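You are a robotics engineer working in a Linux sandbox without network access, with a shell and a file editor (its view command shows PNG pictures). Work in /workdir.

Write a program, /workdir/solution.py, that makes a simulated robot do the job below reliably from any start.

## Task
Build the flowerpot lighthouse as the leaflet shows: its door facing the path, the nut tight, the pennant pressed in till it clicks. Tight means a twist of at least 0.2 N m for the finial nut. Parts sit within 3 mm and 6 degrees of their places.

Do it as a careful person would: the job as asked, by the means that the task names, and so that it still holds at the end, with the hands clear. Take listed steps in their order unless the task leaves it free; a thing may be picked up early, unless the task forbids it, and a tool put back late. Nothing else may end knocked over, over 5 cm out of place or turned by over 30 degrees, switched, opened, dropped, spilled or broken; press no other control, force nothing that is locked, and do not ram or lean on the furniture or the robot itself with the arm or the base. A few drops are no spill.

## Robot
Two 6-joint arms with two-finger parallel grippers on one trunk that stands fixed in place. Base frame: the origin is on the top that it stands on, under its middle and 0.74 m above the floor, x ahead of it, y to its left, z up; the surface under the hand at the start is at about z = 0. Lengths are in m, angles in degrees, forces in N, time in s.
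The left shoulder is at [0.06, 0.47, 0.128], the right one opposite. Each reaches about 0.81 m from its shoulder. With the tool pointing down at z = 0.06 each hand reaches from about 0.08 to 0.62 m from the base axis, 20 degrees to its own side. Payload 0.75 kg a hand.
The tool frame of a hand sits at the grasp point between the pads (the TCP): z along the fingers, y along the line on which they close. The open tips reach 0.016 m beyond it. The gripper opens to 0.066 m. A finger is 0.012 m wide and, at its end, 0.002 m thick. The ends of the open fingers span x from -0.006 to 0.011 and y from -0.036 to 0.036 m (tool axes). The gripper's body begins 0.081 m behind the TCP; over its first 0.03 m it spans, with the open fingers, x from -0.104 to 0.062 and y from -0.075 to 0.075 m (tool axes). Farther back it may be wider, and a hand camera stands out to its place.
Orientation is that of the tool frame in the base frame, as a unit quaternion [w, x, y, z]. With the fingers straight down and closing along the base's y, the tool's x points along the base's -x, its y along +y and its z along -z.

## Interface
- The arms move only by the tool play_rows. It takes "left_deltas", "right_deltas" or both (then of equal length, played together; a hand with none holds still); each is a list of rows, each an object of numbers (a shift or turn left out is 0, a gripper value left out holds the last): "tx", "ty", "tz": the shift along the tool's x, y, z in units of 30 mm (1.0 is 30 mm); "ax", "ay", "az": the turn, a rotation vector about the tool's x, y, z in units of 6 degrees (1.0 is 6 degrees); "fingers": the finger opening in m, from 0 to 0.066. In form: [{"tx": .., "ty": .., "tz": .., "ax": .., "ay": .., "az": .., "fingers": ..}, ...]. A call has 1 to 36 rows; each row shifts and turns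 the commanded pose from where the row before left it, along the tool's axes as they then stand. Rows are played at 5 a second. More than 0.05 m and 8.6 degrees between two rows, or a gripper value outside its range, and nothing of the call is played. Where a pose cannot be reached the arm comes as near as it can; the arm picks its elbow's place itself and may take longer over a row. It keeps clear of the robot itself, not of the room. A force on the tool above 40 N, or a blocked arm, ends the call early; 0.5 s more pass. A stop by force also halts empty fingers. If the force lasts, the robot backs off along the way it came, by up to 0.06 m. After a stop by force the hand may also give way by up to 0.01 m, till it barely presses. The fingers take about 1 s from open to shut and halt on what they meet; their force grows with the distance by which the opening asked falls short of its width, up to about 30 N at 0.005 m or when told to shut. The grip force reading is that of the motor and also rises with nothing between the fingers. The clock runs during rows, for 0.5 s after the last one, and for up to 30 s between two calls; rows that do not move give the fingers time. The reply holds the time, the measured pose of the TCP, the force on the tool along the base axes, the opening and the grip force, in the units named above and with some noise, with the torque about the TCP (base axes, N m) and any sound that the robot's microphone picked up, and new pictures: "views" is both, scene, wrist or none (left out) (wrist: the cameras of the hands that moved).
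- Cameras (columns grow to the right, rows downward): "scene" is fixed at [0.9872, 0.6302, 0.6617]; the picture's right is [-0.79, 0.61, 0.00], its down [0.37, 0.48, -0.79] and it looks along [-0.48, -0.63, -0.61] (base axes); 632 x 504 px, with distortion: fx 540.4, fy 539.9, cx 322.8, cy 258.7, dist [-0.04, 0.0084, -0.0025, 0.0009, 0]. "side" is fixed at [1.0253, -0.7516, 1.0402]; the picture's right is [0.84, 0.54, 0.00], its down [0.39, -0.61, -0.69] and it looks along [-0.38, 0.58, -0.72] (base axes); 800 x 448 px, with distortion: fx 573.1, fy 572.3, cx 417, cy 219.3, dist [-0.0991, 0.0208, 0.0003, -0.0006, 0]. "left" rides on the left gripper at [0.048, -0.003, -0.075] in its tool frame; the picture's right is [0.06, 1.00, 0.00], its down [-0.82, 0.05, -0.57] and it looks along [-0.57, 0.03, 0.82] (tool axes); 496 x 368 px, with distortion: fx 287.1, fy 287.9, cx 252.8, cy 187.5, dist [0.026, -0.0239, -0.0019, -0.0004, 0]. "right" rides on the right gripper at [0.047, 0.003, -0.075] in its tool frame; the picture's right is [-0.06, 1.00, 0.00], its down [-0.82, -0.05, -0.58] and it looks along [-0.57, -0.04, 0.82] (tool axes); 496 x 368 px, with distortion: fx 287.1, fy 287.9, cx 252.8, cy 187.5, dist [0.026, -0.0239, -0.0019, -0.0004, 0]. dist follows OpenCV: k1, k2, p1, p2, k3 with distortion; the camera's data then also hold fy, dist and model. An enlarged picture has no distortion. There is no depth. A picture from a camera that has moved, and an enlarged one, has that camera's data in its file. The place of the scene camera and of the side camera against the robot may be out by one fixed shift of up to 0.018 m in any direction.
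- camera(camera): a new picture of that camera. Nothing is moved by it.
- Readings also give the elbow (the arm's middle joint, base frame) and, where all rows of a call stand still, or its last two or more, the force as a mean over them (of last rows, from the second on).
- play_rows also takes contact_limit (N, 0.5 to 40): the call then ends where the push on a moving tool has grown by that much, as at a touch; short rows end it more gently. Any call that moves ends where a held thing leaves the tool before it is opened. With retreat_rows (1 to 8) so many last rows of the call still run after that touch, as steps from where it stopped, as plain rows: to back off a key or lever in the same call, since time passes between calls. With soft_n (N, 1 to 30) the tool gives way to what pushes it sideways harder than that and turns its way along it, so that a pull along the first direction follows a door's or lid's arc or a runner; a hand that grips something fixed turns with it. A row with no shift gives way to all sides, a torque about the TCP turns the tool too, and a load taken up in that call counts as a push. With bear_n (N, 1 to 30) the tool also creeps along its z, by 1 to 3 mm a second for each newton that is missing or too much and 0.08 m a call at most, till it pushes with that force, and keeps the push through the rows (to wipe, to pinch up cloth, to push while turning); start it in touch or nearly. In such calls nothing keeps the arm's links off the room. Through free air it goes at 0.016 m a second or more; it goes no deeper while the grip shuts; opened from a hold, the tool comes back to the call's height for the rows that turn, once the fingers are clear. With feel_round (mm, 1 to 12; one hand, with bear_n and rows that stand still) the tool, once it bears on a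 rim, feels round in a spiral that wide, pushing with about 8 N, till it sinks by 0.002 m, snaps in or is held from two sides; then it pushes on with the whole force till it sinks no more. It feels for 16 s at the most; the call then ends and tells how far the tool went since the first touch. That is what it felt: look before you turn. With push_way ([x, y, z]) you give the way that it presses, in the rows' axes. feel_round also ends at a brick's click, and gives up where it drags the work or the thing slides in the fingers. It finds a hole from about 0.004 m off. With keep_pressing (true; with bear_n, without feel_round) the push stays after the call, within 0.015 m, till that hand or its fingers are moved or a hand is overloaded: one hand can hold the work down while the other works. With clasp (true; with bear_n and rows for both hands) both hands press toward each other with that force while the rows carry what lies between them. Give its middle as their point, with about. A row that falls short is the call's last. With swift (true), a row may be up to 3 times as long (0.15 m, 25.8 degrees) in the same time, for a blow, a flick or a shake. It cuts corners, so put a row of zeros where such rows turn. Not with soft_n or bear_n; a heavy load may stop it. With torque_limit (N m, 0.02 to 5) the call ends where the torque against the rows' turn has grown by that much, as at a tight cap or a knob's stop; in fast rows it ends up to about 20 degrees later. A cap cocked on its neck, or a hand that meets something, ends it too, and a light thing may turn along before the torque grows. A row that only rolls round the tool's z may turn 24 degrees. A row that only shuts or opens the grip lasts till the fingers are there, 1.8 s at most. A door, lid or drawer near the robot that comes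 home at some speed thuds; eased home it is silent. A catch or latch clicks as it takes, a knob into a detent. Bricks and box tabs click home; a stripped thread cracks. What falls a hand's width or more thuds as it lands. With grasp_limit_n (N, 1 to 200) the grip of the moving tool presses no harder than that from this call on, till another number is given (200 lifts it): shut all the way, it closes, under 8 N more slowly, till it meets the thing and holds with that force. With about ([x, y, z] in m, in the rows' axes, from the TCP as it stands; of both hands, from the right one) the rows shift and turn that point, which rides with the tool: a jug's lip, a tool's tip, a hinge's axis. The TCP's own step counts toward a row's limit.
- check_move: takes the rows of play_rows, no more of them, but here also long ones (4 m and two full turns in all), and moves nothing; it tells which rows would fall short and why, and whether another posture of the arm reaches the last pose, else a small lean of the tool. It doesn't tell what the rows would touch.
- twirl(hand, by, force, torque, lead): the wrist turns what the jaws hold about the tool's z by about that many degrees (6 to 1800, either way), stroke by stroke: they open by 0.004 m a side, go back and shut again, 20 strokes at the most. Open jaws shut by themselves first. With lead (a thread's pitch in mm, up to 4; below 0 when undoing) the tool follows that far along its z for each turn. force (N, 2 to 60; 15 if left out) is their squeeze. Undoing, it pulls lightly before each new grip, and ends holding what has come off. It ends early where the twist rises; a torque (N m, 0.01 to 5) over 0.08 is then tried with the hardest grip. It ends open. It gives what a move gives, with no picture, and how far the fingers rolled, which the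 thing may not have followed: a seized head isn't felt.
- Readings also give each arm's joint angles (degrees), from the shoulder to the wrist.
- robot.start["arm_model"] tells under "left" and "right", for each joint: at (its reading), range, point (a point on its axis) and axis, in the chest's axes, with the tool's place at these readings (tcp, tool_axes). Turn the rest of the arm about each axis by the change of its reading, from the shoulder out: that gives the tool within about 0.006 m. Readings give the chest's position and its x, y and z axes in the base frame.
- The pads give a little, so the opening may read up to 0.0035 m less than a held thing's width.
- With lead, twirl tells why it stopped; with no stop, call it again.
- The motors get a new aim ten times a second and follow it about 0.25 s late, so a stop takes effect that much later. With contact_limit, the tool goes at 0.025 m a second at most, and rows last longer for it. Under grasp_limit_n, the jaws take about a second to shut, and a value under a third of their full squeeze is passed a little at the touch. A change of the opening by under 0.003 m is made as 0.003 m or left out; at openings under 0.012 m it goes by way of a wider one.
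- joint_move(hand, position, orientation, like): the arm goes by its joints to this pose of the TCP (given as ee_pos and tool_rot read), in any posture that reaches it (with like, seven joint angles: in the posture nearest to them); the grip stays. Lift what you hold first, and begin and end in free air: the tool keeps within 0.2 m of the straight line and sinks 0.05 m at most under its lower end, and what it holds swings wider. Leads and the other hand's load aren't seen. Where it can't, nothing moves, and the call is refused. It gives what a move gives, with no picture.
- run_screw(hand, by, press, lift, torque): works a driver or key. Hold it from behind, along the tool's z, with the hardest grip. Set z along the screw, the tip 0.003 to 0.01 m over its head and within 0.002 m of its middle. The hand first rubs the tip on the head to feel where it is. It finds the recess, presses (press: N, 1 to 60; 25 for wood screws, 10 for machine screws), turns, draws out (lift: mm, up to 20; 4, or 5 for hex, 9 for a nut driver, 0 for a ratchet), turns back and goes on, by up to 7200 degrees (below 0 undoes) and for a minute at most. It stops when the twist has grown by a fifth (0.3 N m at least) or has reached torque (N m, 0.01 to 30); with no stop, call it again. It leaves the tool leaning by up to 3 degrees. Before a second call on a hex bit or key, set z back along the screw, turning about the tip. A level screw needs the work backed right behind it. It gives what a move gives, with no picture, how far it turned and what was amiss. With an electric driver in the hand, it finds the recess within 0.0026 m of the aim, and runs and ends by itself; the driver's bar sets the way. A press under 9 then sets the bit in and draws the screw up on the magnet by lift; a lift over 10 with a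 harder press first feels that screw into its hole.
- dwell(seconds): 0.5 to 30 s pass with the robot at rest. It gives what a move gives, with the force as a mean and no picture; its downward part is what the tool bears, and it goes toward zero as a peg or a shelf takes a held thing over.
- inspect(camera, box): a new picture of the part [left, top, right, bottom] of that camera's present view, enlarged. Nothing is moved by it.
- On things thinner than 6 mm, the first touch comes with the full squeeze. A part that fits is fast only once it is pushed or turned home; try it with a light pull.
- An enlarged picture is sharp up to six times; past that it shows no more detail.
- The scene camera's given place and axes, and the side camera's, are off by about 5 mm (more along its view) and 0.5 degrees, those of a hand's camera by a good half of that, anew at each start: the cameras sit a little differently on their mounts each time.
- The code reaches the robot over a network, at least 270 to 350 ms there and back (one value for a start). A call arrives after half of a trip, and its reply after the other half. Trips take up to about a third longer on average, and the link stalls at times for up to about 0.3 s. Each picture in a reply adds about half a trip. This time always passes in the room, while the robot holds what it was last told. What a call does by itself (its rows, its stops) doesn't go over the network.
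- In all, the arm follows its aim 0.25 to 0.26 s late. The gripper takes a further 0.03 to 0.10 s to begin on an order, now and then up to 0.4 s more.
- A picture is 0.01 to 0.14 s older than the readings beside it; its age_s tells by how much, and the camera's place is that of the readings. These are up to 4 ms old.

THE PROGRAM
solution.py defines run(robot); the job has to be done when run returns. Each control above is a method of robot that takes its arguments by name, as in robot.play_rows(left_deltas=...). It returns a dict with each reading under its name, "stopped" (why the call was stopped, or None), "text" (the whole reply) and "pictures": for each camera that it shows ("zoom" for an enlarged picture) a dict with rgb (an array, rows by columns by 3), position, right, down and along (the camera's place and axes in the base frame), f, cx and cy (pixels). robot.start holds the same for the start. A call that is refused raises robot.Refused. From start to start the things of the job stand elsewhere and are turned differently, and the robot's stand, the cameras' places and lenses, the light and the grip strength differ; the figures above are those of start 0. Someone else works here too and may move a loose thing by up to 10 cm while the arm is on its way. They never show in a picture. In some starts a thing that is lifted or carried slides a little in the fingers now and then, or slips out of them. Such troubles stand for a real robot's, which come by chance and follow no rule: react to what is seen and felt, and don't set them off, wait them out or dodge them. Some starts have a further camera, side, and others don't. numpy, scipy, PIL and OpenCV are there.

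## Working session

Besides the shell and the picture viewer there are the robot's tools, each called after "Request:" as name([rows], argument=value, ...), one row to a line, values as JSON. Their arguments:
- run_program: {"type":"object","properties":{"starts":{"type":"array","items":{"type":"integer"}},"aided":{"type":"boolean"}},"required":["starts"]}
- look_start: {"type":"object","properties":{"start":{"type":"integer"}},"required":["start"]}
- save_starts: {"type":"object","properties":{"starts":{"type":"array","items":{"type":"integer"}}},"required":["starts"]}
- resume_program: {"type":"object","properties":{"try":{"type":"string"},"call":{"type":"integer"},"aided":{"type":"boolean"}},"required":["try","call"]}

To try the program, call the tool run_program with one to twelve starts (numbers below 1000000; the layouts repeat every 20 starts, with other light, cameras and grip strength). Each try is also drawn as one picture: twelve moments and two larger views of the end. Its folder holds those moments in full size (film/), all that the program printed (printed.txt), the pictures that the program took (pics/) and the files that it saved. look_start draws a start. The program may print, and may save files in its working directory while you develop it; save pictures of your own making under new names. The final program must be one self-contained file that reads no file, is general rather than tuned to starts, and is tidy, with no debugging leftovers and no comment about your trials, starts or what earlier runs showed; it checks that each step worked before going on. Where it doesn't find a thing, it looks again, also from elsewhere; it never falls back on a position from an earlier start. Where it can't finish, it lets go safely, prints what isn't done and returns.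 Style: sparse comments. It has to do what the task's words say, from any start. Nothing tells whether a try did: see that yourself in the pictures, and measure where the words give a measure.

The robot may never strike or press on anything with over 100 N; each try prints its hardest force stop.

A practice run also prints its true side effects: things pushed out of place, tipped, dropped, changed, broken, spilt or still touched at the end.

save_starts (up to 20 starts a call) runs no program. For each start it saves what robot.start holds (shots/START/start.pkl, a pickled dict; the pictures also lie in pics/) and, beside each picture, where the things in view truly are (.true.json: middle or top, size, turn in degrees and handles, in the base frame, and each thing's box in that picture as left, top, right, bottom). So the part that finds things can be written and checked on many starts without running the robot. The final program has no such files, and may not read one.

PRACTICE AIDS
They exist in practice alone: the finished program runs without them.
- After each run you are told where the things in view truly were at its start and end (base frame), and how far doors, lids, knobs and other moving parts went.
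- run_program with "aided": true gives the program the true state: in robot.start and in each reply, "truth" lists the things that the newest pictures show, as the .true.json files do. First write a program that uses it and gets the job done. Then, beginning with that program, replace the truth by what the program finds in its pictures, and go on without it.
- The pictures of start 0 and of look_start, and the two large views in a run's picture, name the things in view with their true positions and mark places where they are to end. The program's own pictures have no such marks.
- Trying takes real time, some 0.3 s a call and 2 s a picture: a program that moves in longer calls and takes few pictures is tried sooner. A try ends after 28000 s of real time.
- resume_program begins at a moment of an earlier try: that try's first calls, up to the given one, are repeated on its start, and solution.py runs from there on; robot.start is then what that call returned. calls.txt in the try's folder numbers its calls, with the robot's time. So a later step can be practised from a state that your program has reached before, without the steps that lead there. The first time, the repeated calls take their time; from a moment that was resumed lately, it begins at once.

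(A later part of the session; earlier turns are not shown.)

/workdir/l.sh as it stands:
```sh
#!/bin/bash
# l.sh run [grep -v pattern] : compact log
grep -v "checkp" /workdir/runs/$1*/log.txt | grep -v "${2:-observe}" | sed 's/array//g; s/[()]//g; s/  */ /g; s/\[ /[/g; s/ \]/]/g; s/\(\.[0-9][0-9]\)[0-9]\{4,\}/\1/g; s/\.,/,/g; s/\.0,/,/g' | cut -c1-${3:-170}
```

Request:
run_program(starts=[1,2,4,6,7,8,10,15,17,18], aided=true)

```text
start 1: the program ran to its end; ended at 2064 s after 1012 calls; force stops 0; side effects: none; picture: runs/037_start1/film.png
truly, at the start (base frame, m): lighthouse base middle [0.525, -0.007, 0.116], turned -57.0 degrees; large tower pot middle [0.435, -0.274, 0.04], turned 127.0 degrees; medium tower pot middle [0.458, -0.401, 0.036], turned -43.0 degrees; small tower pot middle [0.627, -0.3, 0.032], turned -77.0 degrees; wooden spacer middle [0.56, -0.397, 0.028], turned 104.0 degrees; wooden spacer middle [0.553, -0.243, 0.028], turned 75.0 degrees; gallery saucer middle [0.404, 0.279, 0.016], turned -108.0 degrees; lamp bead middle [0.344, 0.389, 0.011], turned 81.0 degrees; lantern tube middle [0.528, 0.194, 0.025], turned -41.0 degrees; lantern roof middle [0.485, 0.266, 0.019], turned -65.0 degrees; toy hut middle [0.614, 0.199, 0.029], turned -87.0 degrees; toy tree middle [0.543, 0.384, 0.04], turned 112.0 degrees; finial nut middle [0.463, 0.379, 0.022], turned 162.0 degrees; blue pennant middle [0.621, 0.33, 0.013], turned 160.0 degrees; leaflet middle [0.187, -0.047, 0.133], turned 94.0 degrees; ware board middle [0.5, 0.27, 0.012], turned 90.0 degrees
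truly, at the end (base frame, m): lighthouse base middle [0.437, 0.007, 0.116], turned -139.0 degrees; large tower pot middle [0.437, 0.007, 0.055], turned -139.0 degrees; medium tower pot middle [0.437, 0.007, 0.102], turned 98.0 degrees; small tower pot middle [0.436, 0.007, 0.149], turned -45.0 degrees; wooden spacer middle [0.436, 0.007, 0.148], turned 28.0 degrees; wooden spacer middle [0.437, 0.007, 0.105], turned -177.0 degrees; gallery saucer middle [0.436, 0.007, 0.179], turned 93.0 degrees; lamp bead middle [0.436, 0.007, 0.188], turned 94.0 degrees; lantern tube middle [0.437, 0.007, 0.193], turned -151.0 degrees; lantern roof middle [0.436, 0.007, 0.213], turned 136.0 degrees; toy hut middle [0.375, -0.03, 0.044], turned -139.0 degrees; toy tree middle [0.477, 0.067, 0.043], turned 60.0 degrees; finial nut middle [0.437, 0.007, 0.236], turned -114.0 degrees; blue pennant middle [0.428, 0.0, 0.262], turned -140.0 degrees; tea towel middle [0.317, 0.554, 0.018], its own corners [[0.324, 0.54, 0.001], [0.37, 0.646, 0.005], [0.362, 0.639, 0.014], [0.209, 0.478, 0.001]], 30% lying open; ware board middle [0.501, -0.297, 0.005], turned 91.0 degrees
cpu 403.89317033500004

start 2: the program ran to its end; ended at 1740 s after 870 calls; force stops 0; side effects: none; picture: runs/037_start2/film.png
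truly, at the start (base frame, m): lighthouse base middle [0.547, 0.014, 0.116], turned 5.0 degrees; large tower pot middle [0.496, -0.204, 0.04], turned 82.0 degrees; medium tower pot middle [0.477, -0.336, 0.036], turned 105.0 degrees; small tower pot middle [0.58, -0.367, 0.032], turned 25.0 degrees; wooden spacer middle [0.725, -0.323, 0.009], turned -95.0 degrees; wooden spacer middle [0.574, -0.284, 0.028], turned 175.0 degrees; gallery saucer middle [0.402, 0.394, 0.014], turned 115.0 degrees; lamp bead middle [0.431, 0.285, 0.02], turned -76.0 degrees; lantern tube middle [0.494, 0.132, 0.021], turned -70.0 degrees; lantern roof middle [0.503, 0.297, 0.019], turned 96.0 degrees; toy hut middle [0.662, 0.16, 0.029], turned 125.0 degrees; toy tree middle [0.582, 0.392, 0.04], turned -158.0 degrees; finial nut middle [0.555, 0.166, 0.022], turned 148.0 degrees; blue pennant middle [0.605, 0.241, 0.013], turned -4.0 degrees; leaflet middle [0.258, 0.001, 0.133], turned 91.0 degrees; ware board middle [0.563, -0.269, 0.005], turned 82.0 degrees
truly, at the end (base frame, m): lighthouse base middle [0.472, 0.011, 0.116], turned 7.0 degrees; large tower pot middle [0.472, 0.011, 0.055], turned 6.0 degrees; medium tower pot middle [0.472, 0.011, 0.102], turned -146.0 degrees; small tower pot middle [0.472, 0.011, 0.149], turned 135.0 degrees; wooden spacer middle [0.472, 0.011, 0.105], turned 141.0 degrees; wooden spacer middle [0.472, 0.011, 0.148], turned -74.0 degrees; gallery saucer middle [0.473, 0.011, 0.179], turned -57.0 degrees; lamp bead middle [0.472, 0.011, 0.188], turned 134.0 degrees; lantern tube middle [0.472, 0.012, 0.193], turned -76.0 degrees; lantern roof middle [0.472, 0.012, 0.213], turned -52.0 degrees; toy hut middle [0.544, 0.008, 0.044], turned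 7.0 degrees; toy tree middle [0.405, -0.016, 0.043], turned 129.0 degrees; finial nut middle [0.472, 0.011, 0.236], turned 170.0 degrees; blue pennant middle [0.484, 0.013, 0.262], turned 9.0 degrees; tea towel middle [0.367, 0.554, 0.018], its own corners [[0.374, 0.54, 0.001], [0.42, 0.646, 0.005], [0.412, 0.639, 0.014], [0.259, 0.478, 0.001]], 30% lying open; ware board middle [0.544, 0.272, 0.012], turned 93.0 degrees
cpu 400.161045513

start 4: the program ran to its end; ended at 2004 s after 1006 calls; force stops 0; side effects: none; picture: runs/037_start4/film.png
truly, at the start (base frame, m): lighthouse base middle [0.553, -0.099, 0.116], turned 168.0 degrees; large tower pot middle [0.423, -0.32, 0.04], turned 87.0 degrees; medium tower pot middle [0.533, -0.288, 0.036], turned -165.0 degrees; small tower pot middle [0.633, -0.472, 0.032], turned 118.0 degrees; wooden spacer middle [0.609, -0.322, 0.028], turned -162.0 degrees; wooden spacer middle [0.517, -0.446, 0.028], turned -162.0 degrees; gallery saucer middle [0.362, 0.178, 0.016], turned 158.0 degrees; lamp bead middle [0.345, 0.282, 0.011], turned 87.0 degrees; lantern tube middle [0.604, 0.034, 0.021], turned -116.0 degrees; lantern roof middle [0.54, 0.164, 0.019], turned -160.0 degrees; toy hut middle [0.603, 0.303, 0.025], turned -134.0 degrees; toy tree middle [0.608, 0.128, 0.04], turned -25.0 degrees; finial nut middle [0.472, 0.288, 0.022], turned -12.0 degrees; blue pennant middle [0.474, 0.203, 0.013], turned 85.0 degrees; leaflet middle [0.188, -0.051, 0.133], turned 88.0 degrees; ware board middle [0.496, 0.176, 0.012], turned 85.0 degrees
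truly, at the end (base frame, m): lighthouse base middle [0.434, -0.019, 0.116], turned 171.0 degrees; large tower pot middle [0.434, -0.019, 0.055], turned 171.0 degrees; medium tower pot middle [0.434, -0.018, 0.102], turned 110.0 degrees; small tower pot middle [0.433, -0.018, 0.149], turned 160.0 degrees; wooden spacer middle [0.434, -0.019, 0.105], turned 148.0 degrees; wooden spacer middle [0.434, -0.019, 0.148], turned 104.0 degrees; gallery saucer middle [0.434, -0.019, 0.179], turned 5.0 degrees; lamp bead middle [0.434, -0.018, 0.188], turned -4.0 degrees; lantern tube middle [0.434, -0.019, 0.193], turned -143.0 degrees; lantern roof middle [0.434, -0.019, 0.213], turned 85.0 degrees; toy hut middle [0.366, 0.004, 0.044], turned 171.0 degrees; toy tree middle [0.506, -0.011, 0.043], turned -76.0 degrees; finial nut middle [0.434, -0.019, 0.236], turned 83.0 degrees; blue pennant middle [0.422, -0.017, 0.262], turned 170.0 degrees; tea towel middle [0.317, 0.454, 0.018], its own corners [[0.324, 0.44, 0.001], [0.37, 0.546, 0.005], [0.362, 0.539, 0.014], [0.209, 0.378, 0.001]], 30% lying open; ware board middle [0.498, -0.389, 0.005], turned 92.0 degrees
the right arm stopped: stopped in row 6 (right hand): the held thing left the tool; the commanded pose is now the measured one
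the large is not where it should be
cpu 450.088565975

start 6: the program ran to its end; ended at 1880 s after 938 calls; force stops 0; side effects: none; picture: runs/037_start6/film.png
truly, at the start (base frame, m): lighthouse base middle [0.552, -0.008, 0.116], turned 18.0 degrees; large tower pot middle [0.423, -0.211, 0.04], turned 87.0 degrees; medium tower pot middle [0.454, -0.348, 0.036], turned 74.0 degrees; small tower pot middle [0.638, -0.373, 0.03], turned -116.0 degrees; wooden spacer middle [0.578, -0.22, 0.028], turned 61.0 degrees; wooden spacer middle [0.515, -0.185, 0.028], turned -9.0 degrees; gallery saucer middle [0.345, 0.364, 0.012], turned -100.0 degrees; lamp bead middle [0.33, 0.268, 0.011], turned 31.0 degrees; lantern tube middle [0.645, 0.31, 0.025], turned 153.0 degrees; lantern roof middle [0.486, 0.173, 0.015], turned -109.0 degrees; toy hut middle [0.638, 0.227, 0.029], turned 173.0 degrees; toy tree middle [0.431, 0.319, 0.04], turned 164.0 degrees; finial nut middle [0.58, 0.21, 0.022], turned 110.0 degrees; blue pennant middle [0.604, 0.409, 0.013], turned 83.0 degrees; leaflet middle [0.216, -0.002, 0.133], turned 86.0 degrees; ware board middle [0.509, 0.304, 0.012], turned 94.0 degrees
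truly, at the end (base frame, m): lighthouse base middle [0.407, 0.025, 0.116], turned 72.0 degrees; large tower pot middle [0.407, 0.025, 0.055], turned 71.0 degrees; medium tower pot middle [0.407, 0.025, 0.102], turned -157.0 degrees; small tower pot middle [0.407, 0.026, 0.149], turned -88.0 degrees; wooden spacer middle [0.408, 0.026, 0.148], turned 85.0 degrees; wooden spacer middle [0.407, 0.025, 0.105], turned -88.0 degrees; gallery saucer middle [0.407, 0.025, 0.179], turned -34.0 degrees; lamp bead middle [0.407, 0.025, 0.188], turned 127.0 degrees; lantern tube middle [0.407, 0.024, 0.193], turned 77.0 degrees; lantern roof middle [0.407, 0.025, 0.213], turned -101.0 degrees; toy hut middle [0.44, 0.089, 0.044], turned 73.0 degrees; toy tree middle [0.403, -0.047, 0.043], turned -47.0 degrees; finial nut middle [0.407, 0.025, 0.236], turned 143.0 degrees; blue pennant middle [0.41, 0.036, 0.262], turned 74.0 degrees; tea towel middle [0.317, 0.554, 0.018], its own corners [[0.324, 0.54, 0.001], [0.37, 0.646, 0.005], [0.362, 0.639, 0.014], [0.209, 0.478, 0.001]], 30% lying open; ware board middle [0.509, 0.304, 0.012], turned 94.0 degrees
cpu 405.056385636

start 7: the program ran to its end; ended at 1893 s after 939 calls; force stops 0; side effects: none; picture: runs/037_start7/film.png
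truly, at the start (base frame, m): lighthouse base middle [0.477, -0.095, 0.116], turned 91.0 degrees; large tower pot middle [0.463, -0.284, 0.04], turned -180.0 degrees; medium tower pot middle [0.477, -0.437, 0.036], turned 163.0 degrees; small tower pot middle [0.582, -0.271, 0.032], turned 144.0 degrees; wooden spacer middle [0.569, -0.483, 0.028], turned 43.0 degrees; wooden spacer middle [0.55, -0.427, 0.028], turned -82.0 degrees; gallery saucer middle [0.392, 0.118, 0.016], turned -173.0 degrees; lamp bead middle [0.369, 0.275, 0.02], turned -163.0 degrees; lantern tube middle [0.643, 0.157, 0.022], turned 22.0 degrees; lantern roof middle [0.625, 0.039, 0.01], turned 102.0 degrees; toy hut middle [0.652, 0.231, 0.02], turned -170.0 degrees; toy tree middle [0.433, 0.186, 0.021], turned -130.0 degrees; finial nut middle [0.43, 0.329, 0.011], turned 6.0 degrees; blue pennant middle [0.584, 0.244, 0.013], turned -13.0 degrees; leaflet middle [0.212, -0.126, 0.133], turned 94.0 degrees; ware board middle [0.492, 0.18, 0.012], turned 93.0 degrees
truly, at the end (base frame, m): lighthouse base middle [0.427, -0.023, 0.116], turned 176.0 degrees; large tower pot middle [0.427, -0.023, 0.055], turned 175.0 degrees; medium tower pot middle [0.427, -0.023, 0.102], turned -48.0 degrees; small tower pot middle [0.427, -0.024, 0.149], turned 175.0 degrees; wooden spacer middle [0.427, -0.024, 0.148], turned 81.0 degrees; wooden spacer middle [0.427, -0.024, 0.105], turned -26.0 degrees; gallery saucer middle [0.426, -0.023, 0.179], turned -103.0 degrees; lamp bead middle [0.426, -0.023, 0.188], turned 43.0 degrees; lantern tube middle [0.426, -0.024, 0.193], turned -40.0 degrees; lantern roof middle [0.427, -0.024, 0.213], turned 72.0 degrees; toy hut middle [0.357, -0.006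, 0.044], turned 175.0 degrees; toy tree middle [0.498, -0.011, 0.043], turned 122.0 degrees; finial nut middle [0.427, -0.023, 0.236], turned -122.0 degrees; blue pennant middle [0.415, -0.022, 0.262], turned 173.0 degrees; tea towel middle [0.317, 0.454, 0.018], its own corners [[0.324, 0.44, 0.001], [0.37, 0.546, 0.005], [0.362, 0.539, 0.014], [0.209, 0.378, 0.001]], 30% lying open; ware board middle [0.507, -0.374, 0.005], turned 89.0 degrees
cpu 373.28885591

start 8: the program ran to its end; ended at 2106 s after 999 calls; force stops 0; side effects: none; picture: runs/037_start8/film.png
truly, at the start (base frame, m): lighthouse base middle [0.487, -0.095, 0.116], turned 86.0 degrees; large tower pot middle [0.438, -0.27, 0.04], turned 168.0 degrees; medium tower pot middle [0.464, -0.505, 0.033], turned -166.0 degrees; small tower pot middle [0.584, -0.321, 0.032], turned -126.0 degrees; wooden spacer middle [0.613, -0.395, 0.028], turned -120.0 degrees; wooden spacer middle [0.668, -0.266, 0.009], turned 104.0 degrees; gallery saucer middle [0.361, 0.257, 0.015], turned -75.0 degrees; lamp bead middle [0.385, 0.165, 0.02], turned -143.0 degrees; lantern tube middle [0.566, 0.054, 0.025], turned 124.0 degrees; lantern roof middle [0.616, 0.273, 0.019], turned -75.0 degrees; toy hut middle [0.441, 0.12, 0.029], turned -160.0 degrees; toy tree middle [0.639, 0.038, 0.031], turned -54.0 degrees; finial nut middle [0.615, 0.119, 0.022], turned 143.0 degrees; blue pennant middle [0.452, 0.225, 0.013], turned -110.0 degrees; leaflet middle [0.219, -0.006, 0.133], turned 90.0 degrees; ware board middle [0.503, 0.174, 0.012], turned 88.0 degrees
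truly, at the end (base frame, m): lighthouse base middle [0.429, -0.03, 0.116], turned 168.0 degrees; large tower pot middle [0.429, -0.03, 0.055], turned 168.0 degrees; medium tower pot middle [0.429, -0.031, 0.102], turned -9.0 degrees; small tower pot middle [0.429, -0.031, 0.149], turned -135.0 degrees; wooden spacer middle [0.43, -0.03, 0.148], turned -176.0 degrees; wooden spacer middle [0.429, -0.03, 0.105], turned -18.0 degrees; gallery saucer middle [0.429, -0.03, 0.179], turned -115.0 degrees; lamp bead middle [0.429, -0.03, 0.188], turned -54.0 degrees; lantern tube middle [0.429, -0.031, 0.193], turned 99.0 degrees; lantern roof middle [0.429, -0.03, 0.213], turned -75.0 degrees; toy hut middle [0.363, -0.003, 0.044], turned 168.0 degrees; toy tree middle [0.501, -0.028, 0.043], turned -92.0 degrees; finial nut middle [0.429, -0.03, 0.236], turned -158.0 degrees; blue pennant middle [0.418, -0.028, 0.262], turned 168.0 degrees; tea towel middle [0.317, 0.454, 0.018], its own corners [[0.324, 0.44, 0.001], [0.37, 0.546, 0.005], [0.362, 0.539, 0.014], [0.209, 0.378, 0.001]], 30% lying open; ware board middle [0.51, -0.364, 0.005], turned 94.0 degrees
the right arm stopped: stopped in row 9 (right hand): the held thing left the tool; the commanded pose is now the measured one
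cpu 479.087875419

start 10: the program ran to its end; ended at 1925 s after 924 calls; force stops 0; side effects: none; picture: runs/037_start10/film.png
truly, at the start (base frame, m): lighthouse base middle [0.497, -0.003, 0.116], turned 88.0 degrees; large tower pot middle [0.63, -0.346, 0.04], turned 2.0 degrees; medium tower pot middle [0.431, -0.295, 0.036], turned -99.0 degrees; small tower pot middle [0.516, -0.163, 0.032], turned -3.0 degrees; wooden spacer middle [0.511, -0.358, 0.028], turned -32.0 degrees; wooden spacer middle [0.652, -0.148, 0.019], turned -61.0 degrees; gallery saucer middle [0.388, 0.263, 0.016], turned 11.0 degrees; lamp bead middle [0.332, 0.342, 0.011], turned 62.0 degrees; lantern tube middle [0.563, 0.137, 0.022], turned -132.0 degrees; lantern roof middle [0.444, 0.162, 0.019], turned -67.0 degrees; toy hut middle [0.612, 0.216, 0.029], turned -75.0 degrees; toy tree middle [0.644, 0.281, 0.04], turned -142.0 degrees; finial nut middle [0.434, 0.403, 0.017], turned 172.0 degrees; blue pennant middle [0.556, 0.323, 0.013], turned -145.0 degrees; leaflet middle [0.213, -0.036, 0.133], turned 84.0 degrees; ware board middle [0.513, 0.268, 0.012], turned 89.0 degrees
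truly, at the end (base frame, m): lighthouse base middle [0.451, 0.0, 0.116], turned 148.0 degrees; large tower pot middle [0.452, 0.0, 0.055], turned 148.0 degrees; medium tower pot middle [0.452, 0.0, 0.102], turned 175.0 degrees; small tower pot middle [0.451, -0.001, 0.149], turned -98.0 degrees; wooden spacer middle [0.451, 0.0, 0.148], turned 94.0 degrees; wooden spacer middle [0.451, -0.001, 0.105], turned -46.0 degrees; gallery saucer middle [0.451, -0.001, 0.179], turned 84.0 degrees; lamp bead middle [0.452, 0.0, 0.188], turned 120.0 degrees; lantern tube middle [0.452, 0.0, 0.193], turned -158.0 degrees; lantern roof middle [0.451, 0.0, 0.213], turned -6.0 degrees; toy hut middle [0.397, 0.047, 0.044], turned 149.0 degrees; toy tree middle [0.52, -0.021, 0.043], turned 158.0 degrees; finial nut middle [0.451, 0.0, 0.236], turned 21.0 degrees; blue pennant middle [0.442, 0.007, 0.262], turned 146.0 degrees; tea towel middle [0.317, 0.554, 0.018], its own corners [[0.324, 0.54, 0.001], [0.37, 0.646, 0.005], [0.362, 0.639, 0.014], [0.209, 0.478, 0.001]], 30% lying open; ware board middle [0.501, -0.28, 0.005], turned 93.0 degrees
cpu 439.45978376200003

start 15: the program ran to its end; ended at 1876 s after 898 calls; force stops 0; side effects: none; picture: runs/037_start15/film.png
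truly, at the start (base frame, m): lighthouse base middle [0.502, -0.1, 0.116], turned -3.0 degrees; large tower pot middle [0.429, -0.447, 0.04], turned -42.0 degrees; medium tower pot middle [0.651, -0.466, 0.032], turned -133.0 degrees; small tower pot middle [0.633, -0.315, 0.032], turned -22.0 degrees; wooden spacer middle [0.436, -0.361, 0.028], turned -76.0 degrees; wooden spacer middle [0.592, -0.383, 0.028], turned -65.0 degrees; gallery saucer middle [0.421, 0.112, 0.016], turned 178.0 degrees; lamp bead middle [0.364, 0.272, 0.02], turned -108.0 degrees; lantern tube middle [0.655, 0.147, 0.021], turned -175.0 degrees; lantern roof middle [0.591, 0.271, 0.019], turned -71.0 degrees; toy hut middle [0.424, 0.325, 0.016], turned 98.0 degrees; toy tree middle [0.426, 0.226, 0.04], turned 73.0 degrees; finial nut middle [0.614, 0.064, 0.022], turned 61.0 degrees; blue pennant middle [0.55, 0.026, 0.004], turned -66.0 degrees; leaflet middle [0.193, -0.08, 0.133], turned 88.0 degrees; ware board middle [0.5, 0.17, 0.012], turned 90.0 degrees
truly, at the end (base frame, m): lighthouse base middle [0.404, -0.081, 0.116], turned 64.0 degrees; large tower pot middle [0.404, -0.08, 0.055], turned 62.0 degrees; medium tower pot middle [0.404, -0.081, 0.102], turned -96.0 degrees; small tower pot middle [0.404, -0.081, 0.149], turned -8.0 degrees; wooden spacer middle [0.403, -0.081, 0.105], turned -62.0 degrees; wooden spacer middle [0.404, -0.081, 0.148], turned -46.0 degrees; gallery saucer middle [0.404, -0.081, 0.179], turned -122.0 degrees; lamp bead middle [0.405, -0.081, 0.188], turned -163.0 degrees; lantern tube middle [0.403, -0.08, 0.193], turned 127.0 degrees; lantern roof middle [0.404, -0.081, 0.213], turned -57.0 degrees; toy hut middle [0.446, -0.022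, 0.044], turned -116.0 degrees; toy tree middle [0.389, -0.151, 0.043], turned 147.0 degrees; finial nut middle [0.404, -0.081, 0.236], turned 102.0 degrees; blue pennant middle [0.55, 0.026, 0.004], turned -66.0 degrees; tea towel middle [0.317, 0.454, 0.018], its own corners [[0.324, 0.44, 0.001], [0.37, 0.546, 0.005], [0.362, 0.539, 0.014], [0.209, 0.378, 0.001]], 30% lying open; ware board middle [0.503, -0.352, 0.005], turned 89.0 degrees
no hand can take the pennant
no hand can take the pennant
no hand can take the pennant
no hand can take the pennant
no hand can take the pennant
no hand can take the pennant
 File "solution.py", line 2239, in run
    builder.build()
    ~~~~~~~~~~~~~^^
  File "solution.py", line 1863, in build
    self.finish()
    ~~~~~~~~~~~^^
  File "solution.py", line 1871, in finish
    self.persist(self.mount, *self.todo[0])
    ~~~~~~~~~~~~^^^^^^^^^^^^^^^^^^^^^^^^^^^
  File "solution.py", line 1878, in persist
    self.recover()
    ~~~~~~~~~~~~^^
  File "solution.py", line 2366, in r
    if picks['t']>LIMIT['troubles']: raise RuntimeError('dev limit: troubles')
                                     ^^^^^^^^^^^^^^^^^^^^^^^^^^^^^^^^^^^^^^^^^
RuntimeError: dev limit: troubles

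cpu 568.601612199

start 17: the program ran to its end; ended at 2932 s after 1367 calls; force stops 0; side effects: light roof is still touched; picture: runs/037_start17/film.png
truly, at the start (base frame, m): lighthouse base middle [0.57, 0.045, 0.116], turned 159.0 degrees; large tower pot middle [0.656, -0.252, 0.038], turned 46.0 degrees; medium tower pot middle [0.467, -0.24, 0.036], turned -94.0 degrees; small tower pot middle [0.657, -0.142, 0.029], turned -16.0 degrees; wooden spacer middle [0.535, -0.273, 0.028], turned 139.0 degrees; wooden spacer middle [0.46, -0.311, 0.028], turned -46.0 degrees; gallery saucer middle [0.365, 0.358, 0.016], turned 73.0 degrees; lamp bead middle [0.349, 0.428, 0.011], turned -43.0 degrees; lantern tube middle [0.646, 0.204, 0.021], turned -33.0 degrees; lantern roof middle [0.486, 0.225, 0.019], turned 21.0 degrees; toy hut middle [0.595, 0.435, 0.029], turned 132.0 degrees; toy tree middle [0.499, 0.438, 0.04], turned 11.0 degrees; finial nut middle [0.454, 0.351, 0.022], turned -132.0 degrees; blue pennant middle [0.519, 0.282, 0.013], turned 171.0 degrees; leaflet middle [0.216, -0.074, 0.133], turned 94.0 degrees; ware board middle [0.501, -0.231, 0.005], turned 91.0 degrees
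truly, at the end (base frame, m): lighthouse base middle [0.462, 0.011, 0.123], turned -165.0 degrees; large tower pot middle [0.462, 0.006, 0.062], turned -166.0 degrees; medium tower pot middle [0.463, 0.011, 0.109], turned 11.0 degrees; small tower pot middle [0.463, 0.015, 0.156], turned -16.0 degrees; wooden spacer middle [0.462, 0.011, 0.112], turned 72.0 degrees; wooden spacer middle [0.463, 0.014, 0.155], turned -9.0 degrees; gallery saucer middle [0.463, 0.018, 0.186], turned -82.0 degrees; lamp bead middle [0.463, 0.018, 0.195], turned -137.0 degrees; lantern tube middle [0.463, 0.019, 0.199], turned -73.0 degrees; lantern roof middle [0.463, 0.021, 0.22], turned -125.0 degrees; toy hut middle [0.391, -0.002, 0.051], turned 15.0 degrees; toy tree middle [0.556, -0.153, 0.04], turned 43.0 degrees; finial nut middle [0.462, 0.022, 0.242], turned -108.0 degrees; blue pennant middle [0.451, 0.022, 0.269], turned -165.0 degrees; tea towel middle [0.317, 0.604, 0.018], its own corners [[0.324, 0.59, 0.001], [0.37, 0.696, 0.005], [0.362, 0.689, 0.014], [0.209, 0.528, 0.001]], 30% lying open; leaflet middle [0.216, -0.074, 0.133], turned 94.0 degrees
the right arm stopped: stopped in row 14 (right hand): the held thing left the tool; the commanded pose is now the measured one
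the tree is not where it should be
the base is not between the fingers
the base is not between the fingers
the base is not between the fingers
the base is not between the fingers
 File "solution.py", line 2239, in run
    builder.build()
    ~~~~~~~~~~~~~^^
  File "solution.py", line 1863, in build
    self.finish()
    ~~~~~~~~~~~^^
  File "solution.py", line 1871, in finish
    self.persist(self.mount, *self.todo[0])
    ~~~~~~~~~~~~^^^^^^^^^^^^^^^^^^^^^^^^^^^
  File "solution.py", line 1878, in persist
    self.recover()
    ~~~~~~~~~~~~^^
  File "solution.py", line 2366, in r
    if picks['t']>LIMIT['troubles']: raise RuntimeError('dev limit: troubles')
                                     ^^^^^^^^^^^^^^^^^^^^^^^^^^^^^^^^^^^^^^^^^
RuntimeError: dev limit: troubles

cpu 642.387818701

start 18: the program ran to its end; ended at 1913 s after 950 calls; force stops 0; side effects: none; picture: runs/037_start18/film.png
truly, at the start (base frame, m): lighthouse base middle [0.529, 0.008, 0.116], turned 160.0 degrees; large tower pot middle [0.424, -0.248, 0.04], turned 139.0 degrees; medium tower pot middle [0.447, -0.36, 0.036], turned -91.0 degrees; small tower pot middle [0.625, -0.265, 0.032], turned 161.0 degrees; wooden spacer middle [0.599, -0.41, 0.009], turned 179.0 degrees; wooden spacer middle [0.587, -0.178, 0.028], turned -1.0 degrees; gallery saucer middle [0.34, 0.305, 0.012], turned -97.0 degrees; lamp bead middle [0.323, 0.371, 0.011], turned -47.0 degrees; lantern tube middle [0.546, 0.398, 0.023], turned -102.0 degrees; lantern roof middle [0.442, 0.165, 0.019], turned 35.0 degrees; toy hut middle [0.625, 0.176, 0.029], turned 26.0 degrees; toy tree middle [0.638, 0.349, 0.04], turned 144.0 degrees; finial nut middle [0.509, 0.117, 0.011],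 turned 146.0 degrees; blue pennant middle [0.437, 0.281, 0.013], turned 83.0 degrees; leaflet middle [0.214, 0.011, 0.133], turned 91.0 degrees; ware board middle [0.491, -0.275, 0.005], turned 94.0 degrees
truly, at the end (base frame, m): lighthouse base middle [0.435, 0.0, 0.116], turned 169.0 degrees; large tower pot middle [0.435, -0.001, 0.055], turned 169.0 degrees; medium tower pot middle [0.435, 0.0, 0.102], turned 39.0 degrees; small tower pot middle [0.434, 0.0, 0.149], turned 154.0 degrees; wooden spacer middle [0.435, 0.0, 0.105], turned -67.0 degrees; wooden spacer middle [0.435, 0.0, 0.148], turned -2.0 degrees; gallery saucer middle [0.435, 0.0, 0.179], turned -47.0 degrees; lamp bead middle [0.435, 0.0, 0.188], turned 134.0 degrees; lantern tube middle [0.435, -0.001, 0.193], turned 81.0 degrees; lantern roof middle [0.434, 0.0, 0.213], turned 87.0 degrees; toy hut middle [0.367, 0.024, 0.044], turned -11.0 degrees; toy tree middle [0.507, 0.004, 0.043], turned 68.0 degrees; finial nut middle [0.435, 0.0, 0.236], turned -57.0 degrees; blue pennant middle [0.423, 0.002, 0.262], turned 168.0 degrees; tea towel middle [0.317, 0.554, 0.018], its own corners [[0.324, 0.54, 0.001], [0.37, 0.646, 0.005], [0.362, 0.639, 0.014], [0.209, 0.478, 0.001]], 30% lying open; ware board middle [0.491, -0.275, 0.005], turned 94.0 degrees
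the tree is not where it should be
the left arm stopped: stopped in row 1 (left hand): the held thing left the tool; the commanded pose is now the measured one
the saucer is not where it should be
cpu 393.98922319400003
```

```bash
cd /workdir; echo == 17; ./l.sh 037_start17 "search\|learn\|fingers" 170 | awk '/PLAN base/{p=1} p{print} /DONE hut/{exit}'; ./l.sh 037_start17 "search\|learn\|fingers\|observe1\|wind\|push" 170 | awk '/DONE hut/{p=1} p{print}' | grep -a "PLAN\|DONE\|ALARM\|find\|TROU\|!!" | head -60
```

```text
== 17
[60 117s] PLAN base left 0.4 lean 47 0 190.0 160 160 [449.5 3.2 0.]
[65 143s] observe1 left {'base': 0.84} moved [0.9 -1. 1.4 0. -0.2 -0.2]
[71 158s] at grasp [-0.1 -0.3 1. -0.2 0.4 -0.] [1.3 1. 0.1]
[72 159s] shut 7.4 7.8 [-1.3 0.8 -0.2] 33.2
[74 165s] lifted [0.3 0.4 1.1 0.3 -0.1 -0.1] [2.1 -1.1 -4.9]
[85 189s] observe7 left {'base': 0.42} moved [-0. -0.8 -1.8 -0.2 0.3 -0.1]
[85 189s] base [-2. -4.4 -7.6 -0.1 -0.1 -3.4]
[85 189s] PLAN tree left 0.4 lean 30 0 25.0 90 110 [515.4 23.3 2.5]
[90 208s] observe1 left {'tree': 0.79} moved [1.2 0.9 1.2 -1.3 -0.2 0.2]
[92 215s] at grasp [-1. 0.2 0.8 -0. -0. 0.3] [-0.8 0.1 -0.1]
[93 218s] shut 25.0 26.0 [0.7 0. 2.3] 12.9
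[99 231s] observe7 left {'tree': 0.79, 'base': 0.53} moved [0.5 -0.2 0.2 0.1 -0.1 0.]
[99 231s] seen [-0.3 2.6 11.4] 2.64 [-2.7 1.9 -0.3]
[110 250s] observe1 left {'tree': 0.78, 'base': 0.55} moved [-0.1 -0.1 -0.3 -0.2 0.1 -0.]
[110 250s] seen [0. 0.3 4.8] 0.37 [1.6 -1.6 -1.1]
[114 256s] observe3 left {'tree': 0.79, 'base': 0.85} moved [0.1 0.1 -0.7 -0. 0. 0.2]
[114 256s] seen [0.2 0.3 -5.4] 3.34 [0.5 0.2 0.]
[114 256s] seat [0.2 0.3 6.6] [0.5 0.2 0.]
[120 267s] observe1 left {'tree': 0.81, 'base': 0.85} moved [0.4 -0.7 0.4 0.1 -0.1 -0.2]
[120 267s] left at [0. -0.1 -0.2] 0.31
[120 267s] DONE tree [0. -0.1 -0.2] 0.50 20.32
[124 267s] PLAN hut left 0.3 lean 15 0 18.0 270 90 [375.5 0.1 22.5]
[129 284s] observe1 left {'hut': 0.74} moved [0.6 0.5 0.3 -0.5 0.2 0.7]
[131 291s] at grasp [-0.1 -0.3 0.5 0.1 0.1 -0.1] [-2.6 0.8 -1.1]
[132 294s] shut 31.2 32.0 [0.1 -0.1 -0.3] 11.9
[137 305s] observe1 left {'hut': 0.79, 'base': 0.8} moved [-0. -0.1 -0.1 0. -0.1 -0.1]
[137 305s] seen [4.3 -1.6 18.3] 0.79 [0.3 -0.6 -0.5]
[143 313s] observe1 left {'hut': 0.81, 'base': 0.83} moved [0.1 -0.4 0.2 -0.1 -0. -0.]
[143 313s] seen [-0.3 0.7 3.9] 0.54 [-0.5 1.1 -0.5]
[147 318s] observe1 left {'hut': 0.81, 'base': 0.83} moved [0.3 0.2 -0.1 0.1 0.1 0.]
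[147 318s] seen [0.1 -0.3 -6.5] 0.14 [-1.3 1.9 -0.7]
[147 318s] seat [0.1 -0.3 2.5] [-1.3 1.9 -0.7]
[153 328s] observe1 left {'hut': 0.82, 'base': 0.86} moved [-0.3 0.3 -0.6 -0.1 -0.1 0.]
[153 328s] left at [-0. 0.3 0.2] 0.34
[153 328s] DONE hut [-0. 0.3 0.2] 0.27 179.85
[153 328s] DONE hut [-0. 0.3 0.2] 0.27 179.85
[159 328s] PLAN large right 2.1 lean 47 0 54.0 300 230 [447.1 -0.4 23.5]
[228 476s] DONE large [0.8 -0.3 -0.7] 0.08 -1.51
[232 476s] PLAN spacer right 0.6 lean 40 0 26.0 340 220 [447.2 -0.3 85.5]
[266 550s] DONE spacer [0. -0.7 -1.] 0.27 -119.64
[270 550s] PLAN medium right 0.9 lean 47 0 46.0 300 220 [447.2 -0.2 74.5]
[299 614s] DONE medium [-0.4 -0.1 -1.1] 0.59 -80.16
[303 614s] PLAN spacer right 0.5 lean 40 0 26.0 270 220 [447.3 -0.2 128.6]
[313 646s] !! ['heard: thud', 'stopped in row 14 right hand: the held thing left the tool; the commanded pose is now the measured one'] stopped in row 14 right hand: the 
[314 647s] TROUBLE the right arm stopped: stopped in row 14 right hand: the held thing left the tool; the commanded pose is now the measured one ['persist', 'mount', 'mov
[325 661s] find spacer 0.5 [459.1 -130.2 9.5] 68 was [474.1 -138.7 188.] [[449, -3, 105.], 72, 0, [429, -170, 18.], -107, 90]
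[327 661s] find spacer 0.81 [427.3 -166.6 16.8] 88 was [474.1 -138.7 188.] [[449, -3, 105.], 72, 0, [429, -170, 18.], -107, 90]
[327 661s] PLAN spacer right 0.6 lean 90 0 26.0 -3 240 [447.3 -0.2 128.6]
[357 723s] DONE spacer [-0.1 0.8 -0.9] 0.27 -116.34
[361 723s] PLAN small right 0.6 lean 52 0 38.0 200 220 [447.3 -0. 125.5]
[394 787s] DONE small [-0.1 0.7 -1.] 0.61 20.23
[398 787s] PLAN saucer left 0.7 lean 40 0 10.0 90 120 [447.1 -0. 171.7]
[429 855s] DONE saucer [0.1 0.5 -0.8] 0.38 30.28
[433 855s] PLAN bead left 1.1 lean 40 0 15.0 210 120 [447.1 -0.2 176.5]
[463 916s] DONE bead [0.4 -0.6 -0.8] 0.58 -90.40
[467 916s] PLAN tube left 0.3 lean 47 0 22.0 150 120 [447.3 -0.3 176.6]
[505 990s] DONE tube [-0.5 -0.5 -1.] 0.32 -29.83
[509 990s] PLAN roof left 0.5 lean 40 0 10.0 120 120 [447.3 -0.4 205.6]
[547 1068s] DONE roof [-0.2 0.4 -1.] 0.18 -0.24
[551 1068s] PLAN nut left 0.4 lean 56 0 10.0 340 120 [447.3 -0.3 222.7]
[945 1954s] DONE nut [-0. -0. -1.3] 0.0 0.0
[949 1954s] PLAN pennant left 1.6 lean 90 0 17.0 283 120 [449.2 -2.1 236.8]
[1077 2249s] !! ['heard: snap'] None
[1079 2254s] DONE pennant [0.1 -0. 0.3] 0.19 0.30
[1082 2262s] ALARM hut 0.32 0.59 474
[1084 2262s] find hut 0.79 [377.5 -1. 42.4] 0 was [378.2 -8.3 42.4] [[379, -4, 44.], 8, 0]
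[1084 2262s] ALARM tree 0.12 0.93 176
[1086 2262s] find tree 0.41 [515.1 31.7 39.4] 5 was [512.5 35.2 42.1] [[517, 22, 43.], -138, 0]
[1088 2262s] find tree 0.67 [514.1 27.8 38.] 1 was [512.5 35.2 42.1] [[517, 22, 43.], -138, 0]
[1092 2262s] PLAN tree left 1.3 lean 40 0 25.0 60 80 [512.4 35.5 11.4]
[1136 2359s] PLAN tree left 0.5 lean 30 0 25.0 60 70 [512.1 34.6 11.6]
[1168 2429s] PLAN tree left 0.5 lean 30 0 25.0 70 80 [513.5 31.4 11.]
[1206 2509s] TROUBLE the tree is not where it should be ['persist', 'mount', 'move', 'observe']
[1211 2526s] ALARM tree 0.08 0.51 178
[1213 2526s] find tree 0.23 [509.7 29.6 42.3] 3 was [512.4 29.2 42.7] [[515, -30, 36.], 167, 106]
[1215 2526s] find tree 0.72 [513.8 -27.2 34.7] 105 was [512.4 29.2 42.7] [[515, -30, 36.], 167, 106]
[1217 2526s] PLAN tree right 1.0 lean 52 0 25.0 181 100 [555. -150. 7.6]
[1239 2589s] PLAN base right 0.2 lean 40 0 190.0 230 230 [434.7 -2.1 0.]
[1268 2667s] ALARM base 0.17 0.71 2011
[1270 2667s] find base 0.7 [445.4 17.8 115.4] 0 was [449.5 -2.1 116.2] [[446, 14, 116.], 179, 0]
[1270 2667s] ALARM hut 0.22 0.27 464
[1272 2667s] find hut 0.57 [371.8 25.9 37.1] 13 was [377.5 -1. 42.4] [[376, 27, 44.], -1, 0]
[1274 2667s] PLAN base left 0.4 lean 30 0 190.0 150 150 [400.4 32.9 0.]
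[1303 2760s] ALARM base 0.16 0.63 2017
[1305 2760s] find base 0.72 [442.4 -6. 115.5] 0 was [445.7 18. 116.1] [[443, -9, 116.], -169, 0]
[1305 2760s] ALARM hut 0.11 0.28 333
[1307 2760s] find hut 0.52 [370.8 6.1 47.3] 15 was [371.8 25.9 37.1] [[372, -11, 44.], 11, 0]
[1309 2760s] find hut 0.77 [370.4 -7.4 42.1] 0 was [371.8 25.9 37.1] [[372, -11, 44.], 11, 0]
[1311 2760s] PLAN base right 0.2 lean 40 0 190.0 220 220 [427.4 -5.9 0.]
[1340 2857s] ALARM base 0.18 0.72 2007
[1342 2857s] find base 0.7 [459.7 -6.4 115.5] 0 was [442.6 -5.9 116.1] [[461, -10, 116.], -162, 0]
[1342 2857s] ALARM hut 0.1 0.28 492
[1344 2857s] find hut 0.78 [388.5 -16.6 42.1] 0 was [370.4 -7.4 42.1] [[390, -20, 44.], 18, 0]
[1346 2857s] PLAN base right 0.2 lean 40 0 190.0 220 220 [429.7 -21.3 0.]
```

```bash
cd /workdir; ./l.sh 037_start17 "search\|learn\|fingers" 210 | grep -a wind | tail -5;  ./l.sh 037_start17 "search\|learn\|fingers" 170 | awk '/DONE nut/{p=1} p{print} /PLAN tree/&&p{exit}'
```

```text
[854 1775s] wind [-0. -0. -0.6] [24.2 23.5 23.3 23.3 23.3 23.3] [-0. -0. -0. 0.1 0.1 -0.] False [-0.3 0.8 -1.5] [-12. -11. 4.] [[450, -5, 236.], 101, 0] [[450, -5, 116.], -171, 0]
[881 1829s] wind [0. 0. -0.9] [24.5 23.3 23.3 23.3 23.3 23.3] [-0. 0. -0.1 0.1 0.1 -0.] False [-0.4 0.2 0.5] [-3. -16. 8.] [[450, -6, 236.], 11, 0] [[450, -6, 116.], -171, 0]
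[908 1883s] wind [-0. 0. -1.2] [24.5 23.3 23.3 23.3 23.3 23.3] [-0.3 0. -0.2 -0.1 0.3 -0.] False [-1.1 -0.3 -0.9] [-5. -12. 13.] [[450, -5, 236.], -78, 0] [[450, -5, 116.], -171, 0]
[926 1918s] wind [0. 0. -1.2] [24.2 23.3 23.5 25.] [-0.2 0. 0. 0.1 0.1 -0.] True [-1.6 0.8 -0.8] [-9. -7. 2.] [[450, -6, 236.], -107, 0] [[450, -6, 116.], -171, 0]
[937 1939s] wind [-0. 0. -1.3] [24. 25.] [-0.2 -0.1 0. 0. 0. -0.1] True [0.5 -1.5 0.3] [10. -1. 11.] [[450, -6, 236.], -109, 0] [[450, -6, 116.], -171, 0]
[945 1954s] DONE nut [-0. -0. -1.3] 0.0 0.0
[949 1954s] PLAN pennant left 1.6 lean 90 0 17.0 283 120 [449.2 -2.1 236.8]
[954 1970s] observe1 left {'pennant': 0.73} moved [-0. -0.3 -1. 0.9 0.8 0.]
[961 1987s] at grasp [-0.1 0. -0.1 -0.4 -0.5 0.1] [0.1 -0.5 -0.5]
[962 1989s] shut 11.5 13.0 [-1.2 0.1 1.] 32.8
[967 2000s] observe1 left {'pennant': 0.62, 'base': 0.7} moved [0.8 -0.1 0.1 -0. 0.4 0.5]
[967 2000s] seen [2.6 -2. 24.3] 0.72 [0.2 -0.2 -1.1]
[973 2010s] observe1 left {'pennant': 0.71, 'base': 0.71} moved [-0. -0.1 -0. 0.6 0.1 -0.]
[973 2010s] seen [0.7 -0.6 2.5] 0.68 [0. -0.2 -1.1]
[977 2016s] observe1 left {'pennant': 0.75, 'base': 0.7} moved [-0.2 -0.4 -0. -0.6 0.6 0.2]
[977 2016s] seen [0.1 0.1 -9.] 0.59 [0.3 0.3 0.4]
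[978 2022s] push 3 [-0.2 -0.7 -2.3 -0. 0.1 -0.] [-0.4 1. 2.1] 
[979 2024s] push 5 [-0. -0.7 -2.5 -0. 0.1 0.] [0. -0.5 4.7] 
[980 2026s] push 7 [-0.2 -0.6 -2.7 -0. 0.1 0.] [1. 0.3 6.8] 
[981 2028s] push 9 [-0.1 -0.5 -2.8 0.1 -0. 0.1] [0.4 -0.4 8.3] 
[982 2030s] push 11 [-0. -0.5 -2.7 0.1 -0.1 0.2] [-0.2 0.7 9.2] 
[983 2032s] push 13 [-0.1 -0.5 -2.9 -0.1 0.1 0.3] [0.5 -1. 12.2] 
[984 2035s] seat [0.3 0.3 -0.1] [0.2 0.2 1.]
[990 2041s] observe1 left {'pennant': 0.72, 'base': 0.74} moved [0.7 0.3 -0.7 0.1 -1. -0.4]
[990 2041s] left at [0. 0.3 -0.3] 0.28
[996 2060s] observe1 right {'base': 0.76, 'pennant': 0.75} moved [0.3 -0.2 0.4 -0. 0. 0.2]
[999 2070s] at grasp [0.2 0.3 0. -0.3 -0.4 0.5] [1.4 3.4 0.8]
[999 2070s] STROKE pennant right 60 0 100 100.0
[1000 2073s] shut 12.0 13.0 [0.8 -0.3 -0.8] 12.6
[1007 2087s] observe1 right {'base': 0.77, 'pennant': 0.74} moved [-0.5 -0.3 -0. -0.1 -0.3 -0.3]
[1013 2103s] observe1 left {'base': 0.74, 'pennant': 0.72} moved [0. -0.9 -0.6 0.4 -0.1 -0.2]
[1015 2111s] at grasp [0.3 0.8 -0.3 -0. 0.4 -0.1] [-1.1 -0.3 -0.1]
[1015 2111s] STROKE pennant left 56 0 70 59.9
[1016 2113s] shut 11.79 13.0 [-0.4 0.6 -0.6] 13.6
[1023 2125s] observe7 left {'base': 0.74, 'pennant': 0.68} moved [0.3 0.4 0.3 -0.7 -0. 0.9]
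[1029 2150s] observe1 right {'base': 0.71, 'pennant': 0.61} moved [-0.6 0.3 -0.2 -0.1 -0.4 0.]
[1035 2166s] at grasp [1.1 -0.5 0.5 0.3 -0.5 0.1] [1.5 0.7 -0.2]
[1035 2166s] STROKE pennant right 90 0 -30 -25.3
[1036 2168s] shut 12.0 13.0 [0.6 0.4 0.4] 13.1
[1045 2182s] observe1 right {'base': 0.76, 'pennant': 0.76} moved [0.2 -0.8 0.4 0.1 0.4 0.]
[1050 2190s] observe1 right {'base': 0.75, 'pennant': 0.74} moved [-0.3 0.2 0. 0.3 0.2 -0.3]
[1052 2198s] at grasp [-0.5 0.7 -0.6 -0.3 -0.1 0.1] [-1.1 -0.7 -0.9]
[1052 2198s] STROKE pennant right 90 0 -20 -16.0
[1053 2201s] shut 12.0 13.0 [-0.8 -1.1 0.5] 12.8
[1060 2210s] observe1 right {'base': 0.77, 'pennant': 0.77} moved [-0.1 -0.4 -0.2 -0.2 -0.2 0.4]
[1064 2220s] observe1 right {'base': 0.75, 'pennant': 0.74} moved [-0.1 -0.4 0.9 -0.2 0.3 -0.3]
[1068 2226s] observe1 right {'base': 0.74, 'pennant': 0.71} moved [0.4 0.5 0.1 0.2 0.3 0.2]
[1074 2243s] push 3 [-0.3 -0.3 0. -0.1 -0.1 0.] [0.6 0.3 8.5] 
[1075 2245s] push 5 [-0.4 -0.4 -0.1 0.1 -0.1 0.1] [1.8 1.5 9.4] 
[1076 2247s] push 7 [-0.6 -0.6 0. 0. -0.2 -0.] [1.7 1.1 10.3] 
[1077 2249s] !! ['heard: snap'] None
[1077 2249s] push 9 [-0.3 -0.6 -1.1 -0. -0.1 -0.1] [1.7 1.3 12.9] snap
[1079 2254s] DONE pennant [0.1 -0. 0.3] 0.19 0.30
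[1082 2262s] ALARM hut 0.32 0.59 474
[1084 2262s] find hut 0.79 [377.5 -1. 42.4] 0 was [378.2 -8.3 42.4] [[379, -4, 44.], 8, 0]
[1084 2262s] ALARM tree 0.12 0.93 176
[1086 2262s] find tree 0.41 [515.1 31.7 39.4] 5 was [512.5 35.2 42.1] [[517, 22, 43.], -138, 0]
[1088 2262s] find tree 0.67 [514.1 27.8 38.] 1 was [512.5 35.2 42.1] [[517, 22, 43.], -138, 0]
[1092 2262s] PLAN tree left 1.3 lean 40 0 25.0 60 80 [512.4 35.5 11.4]
```

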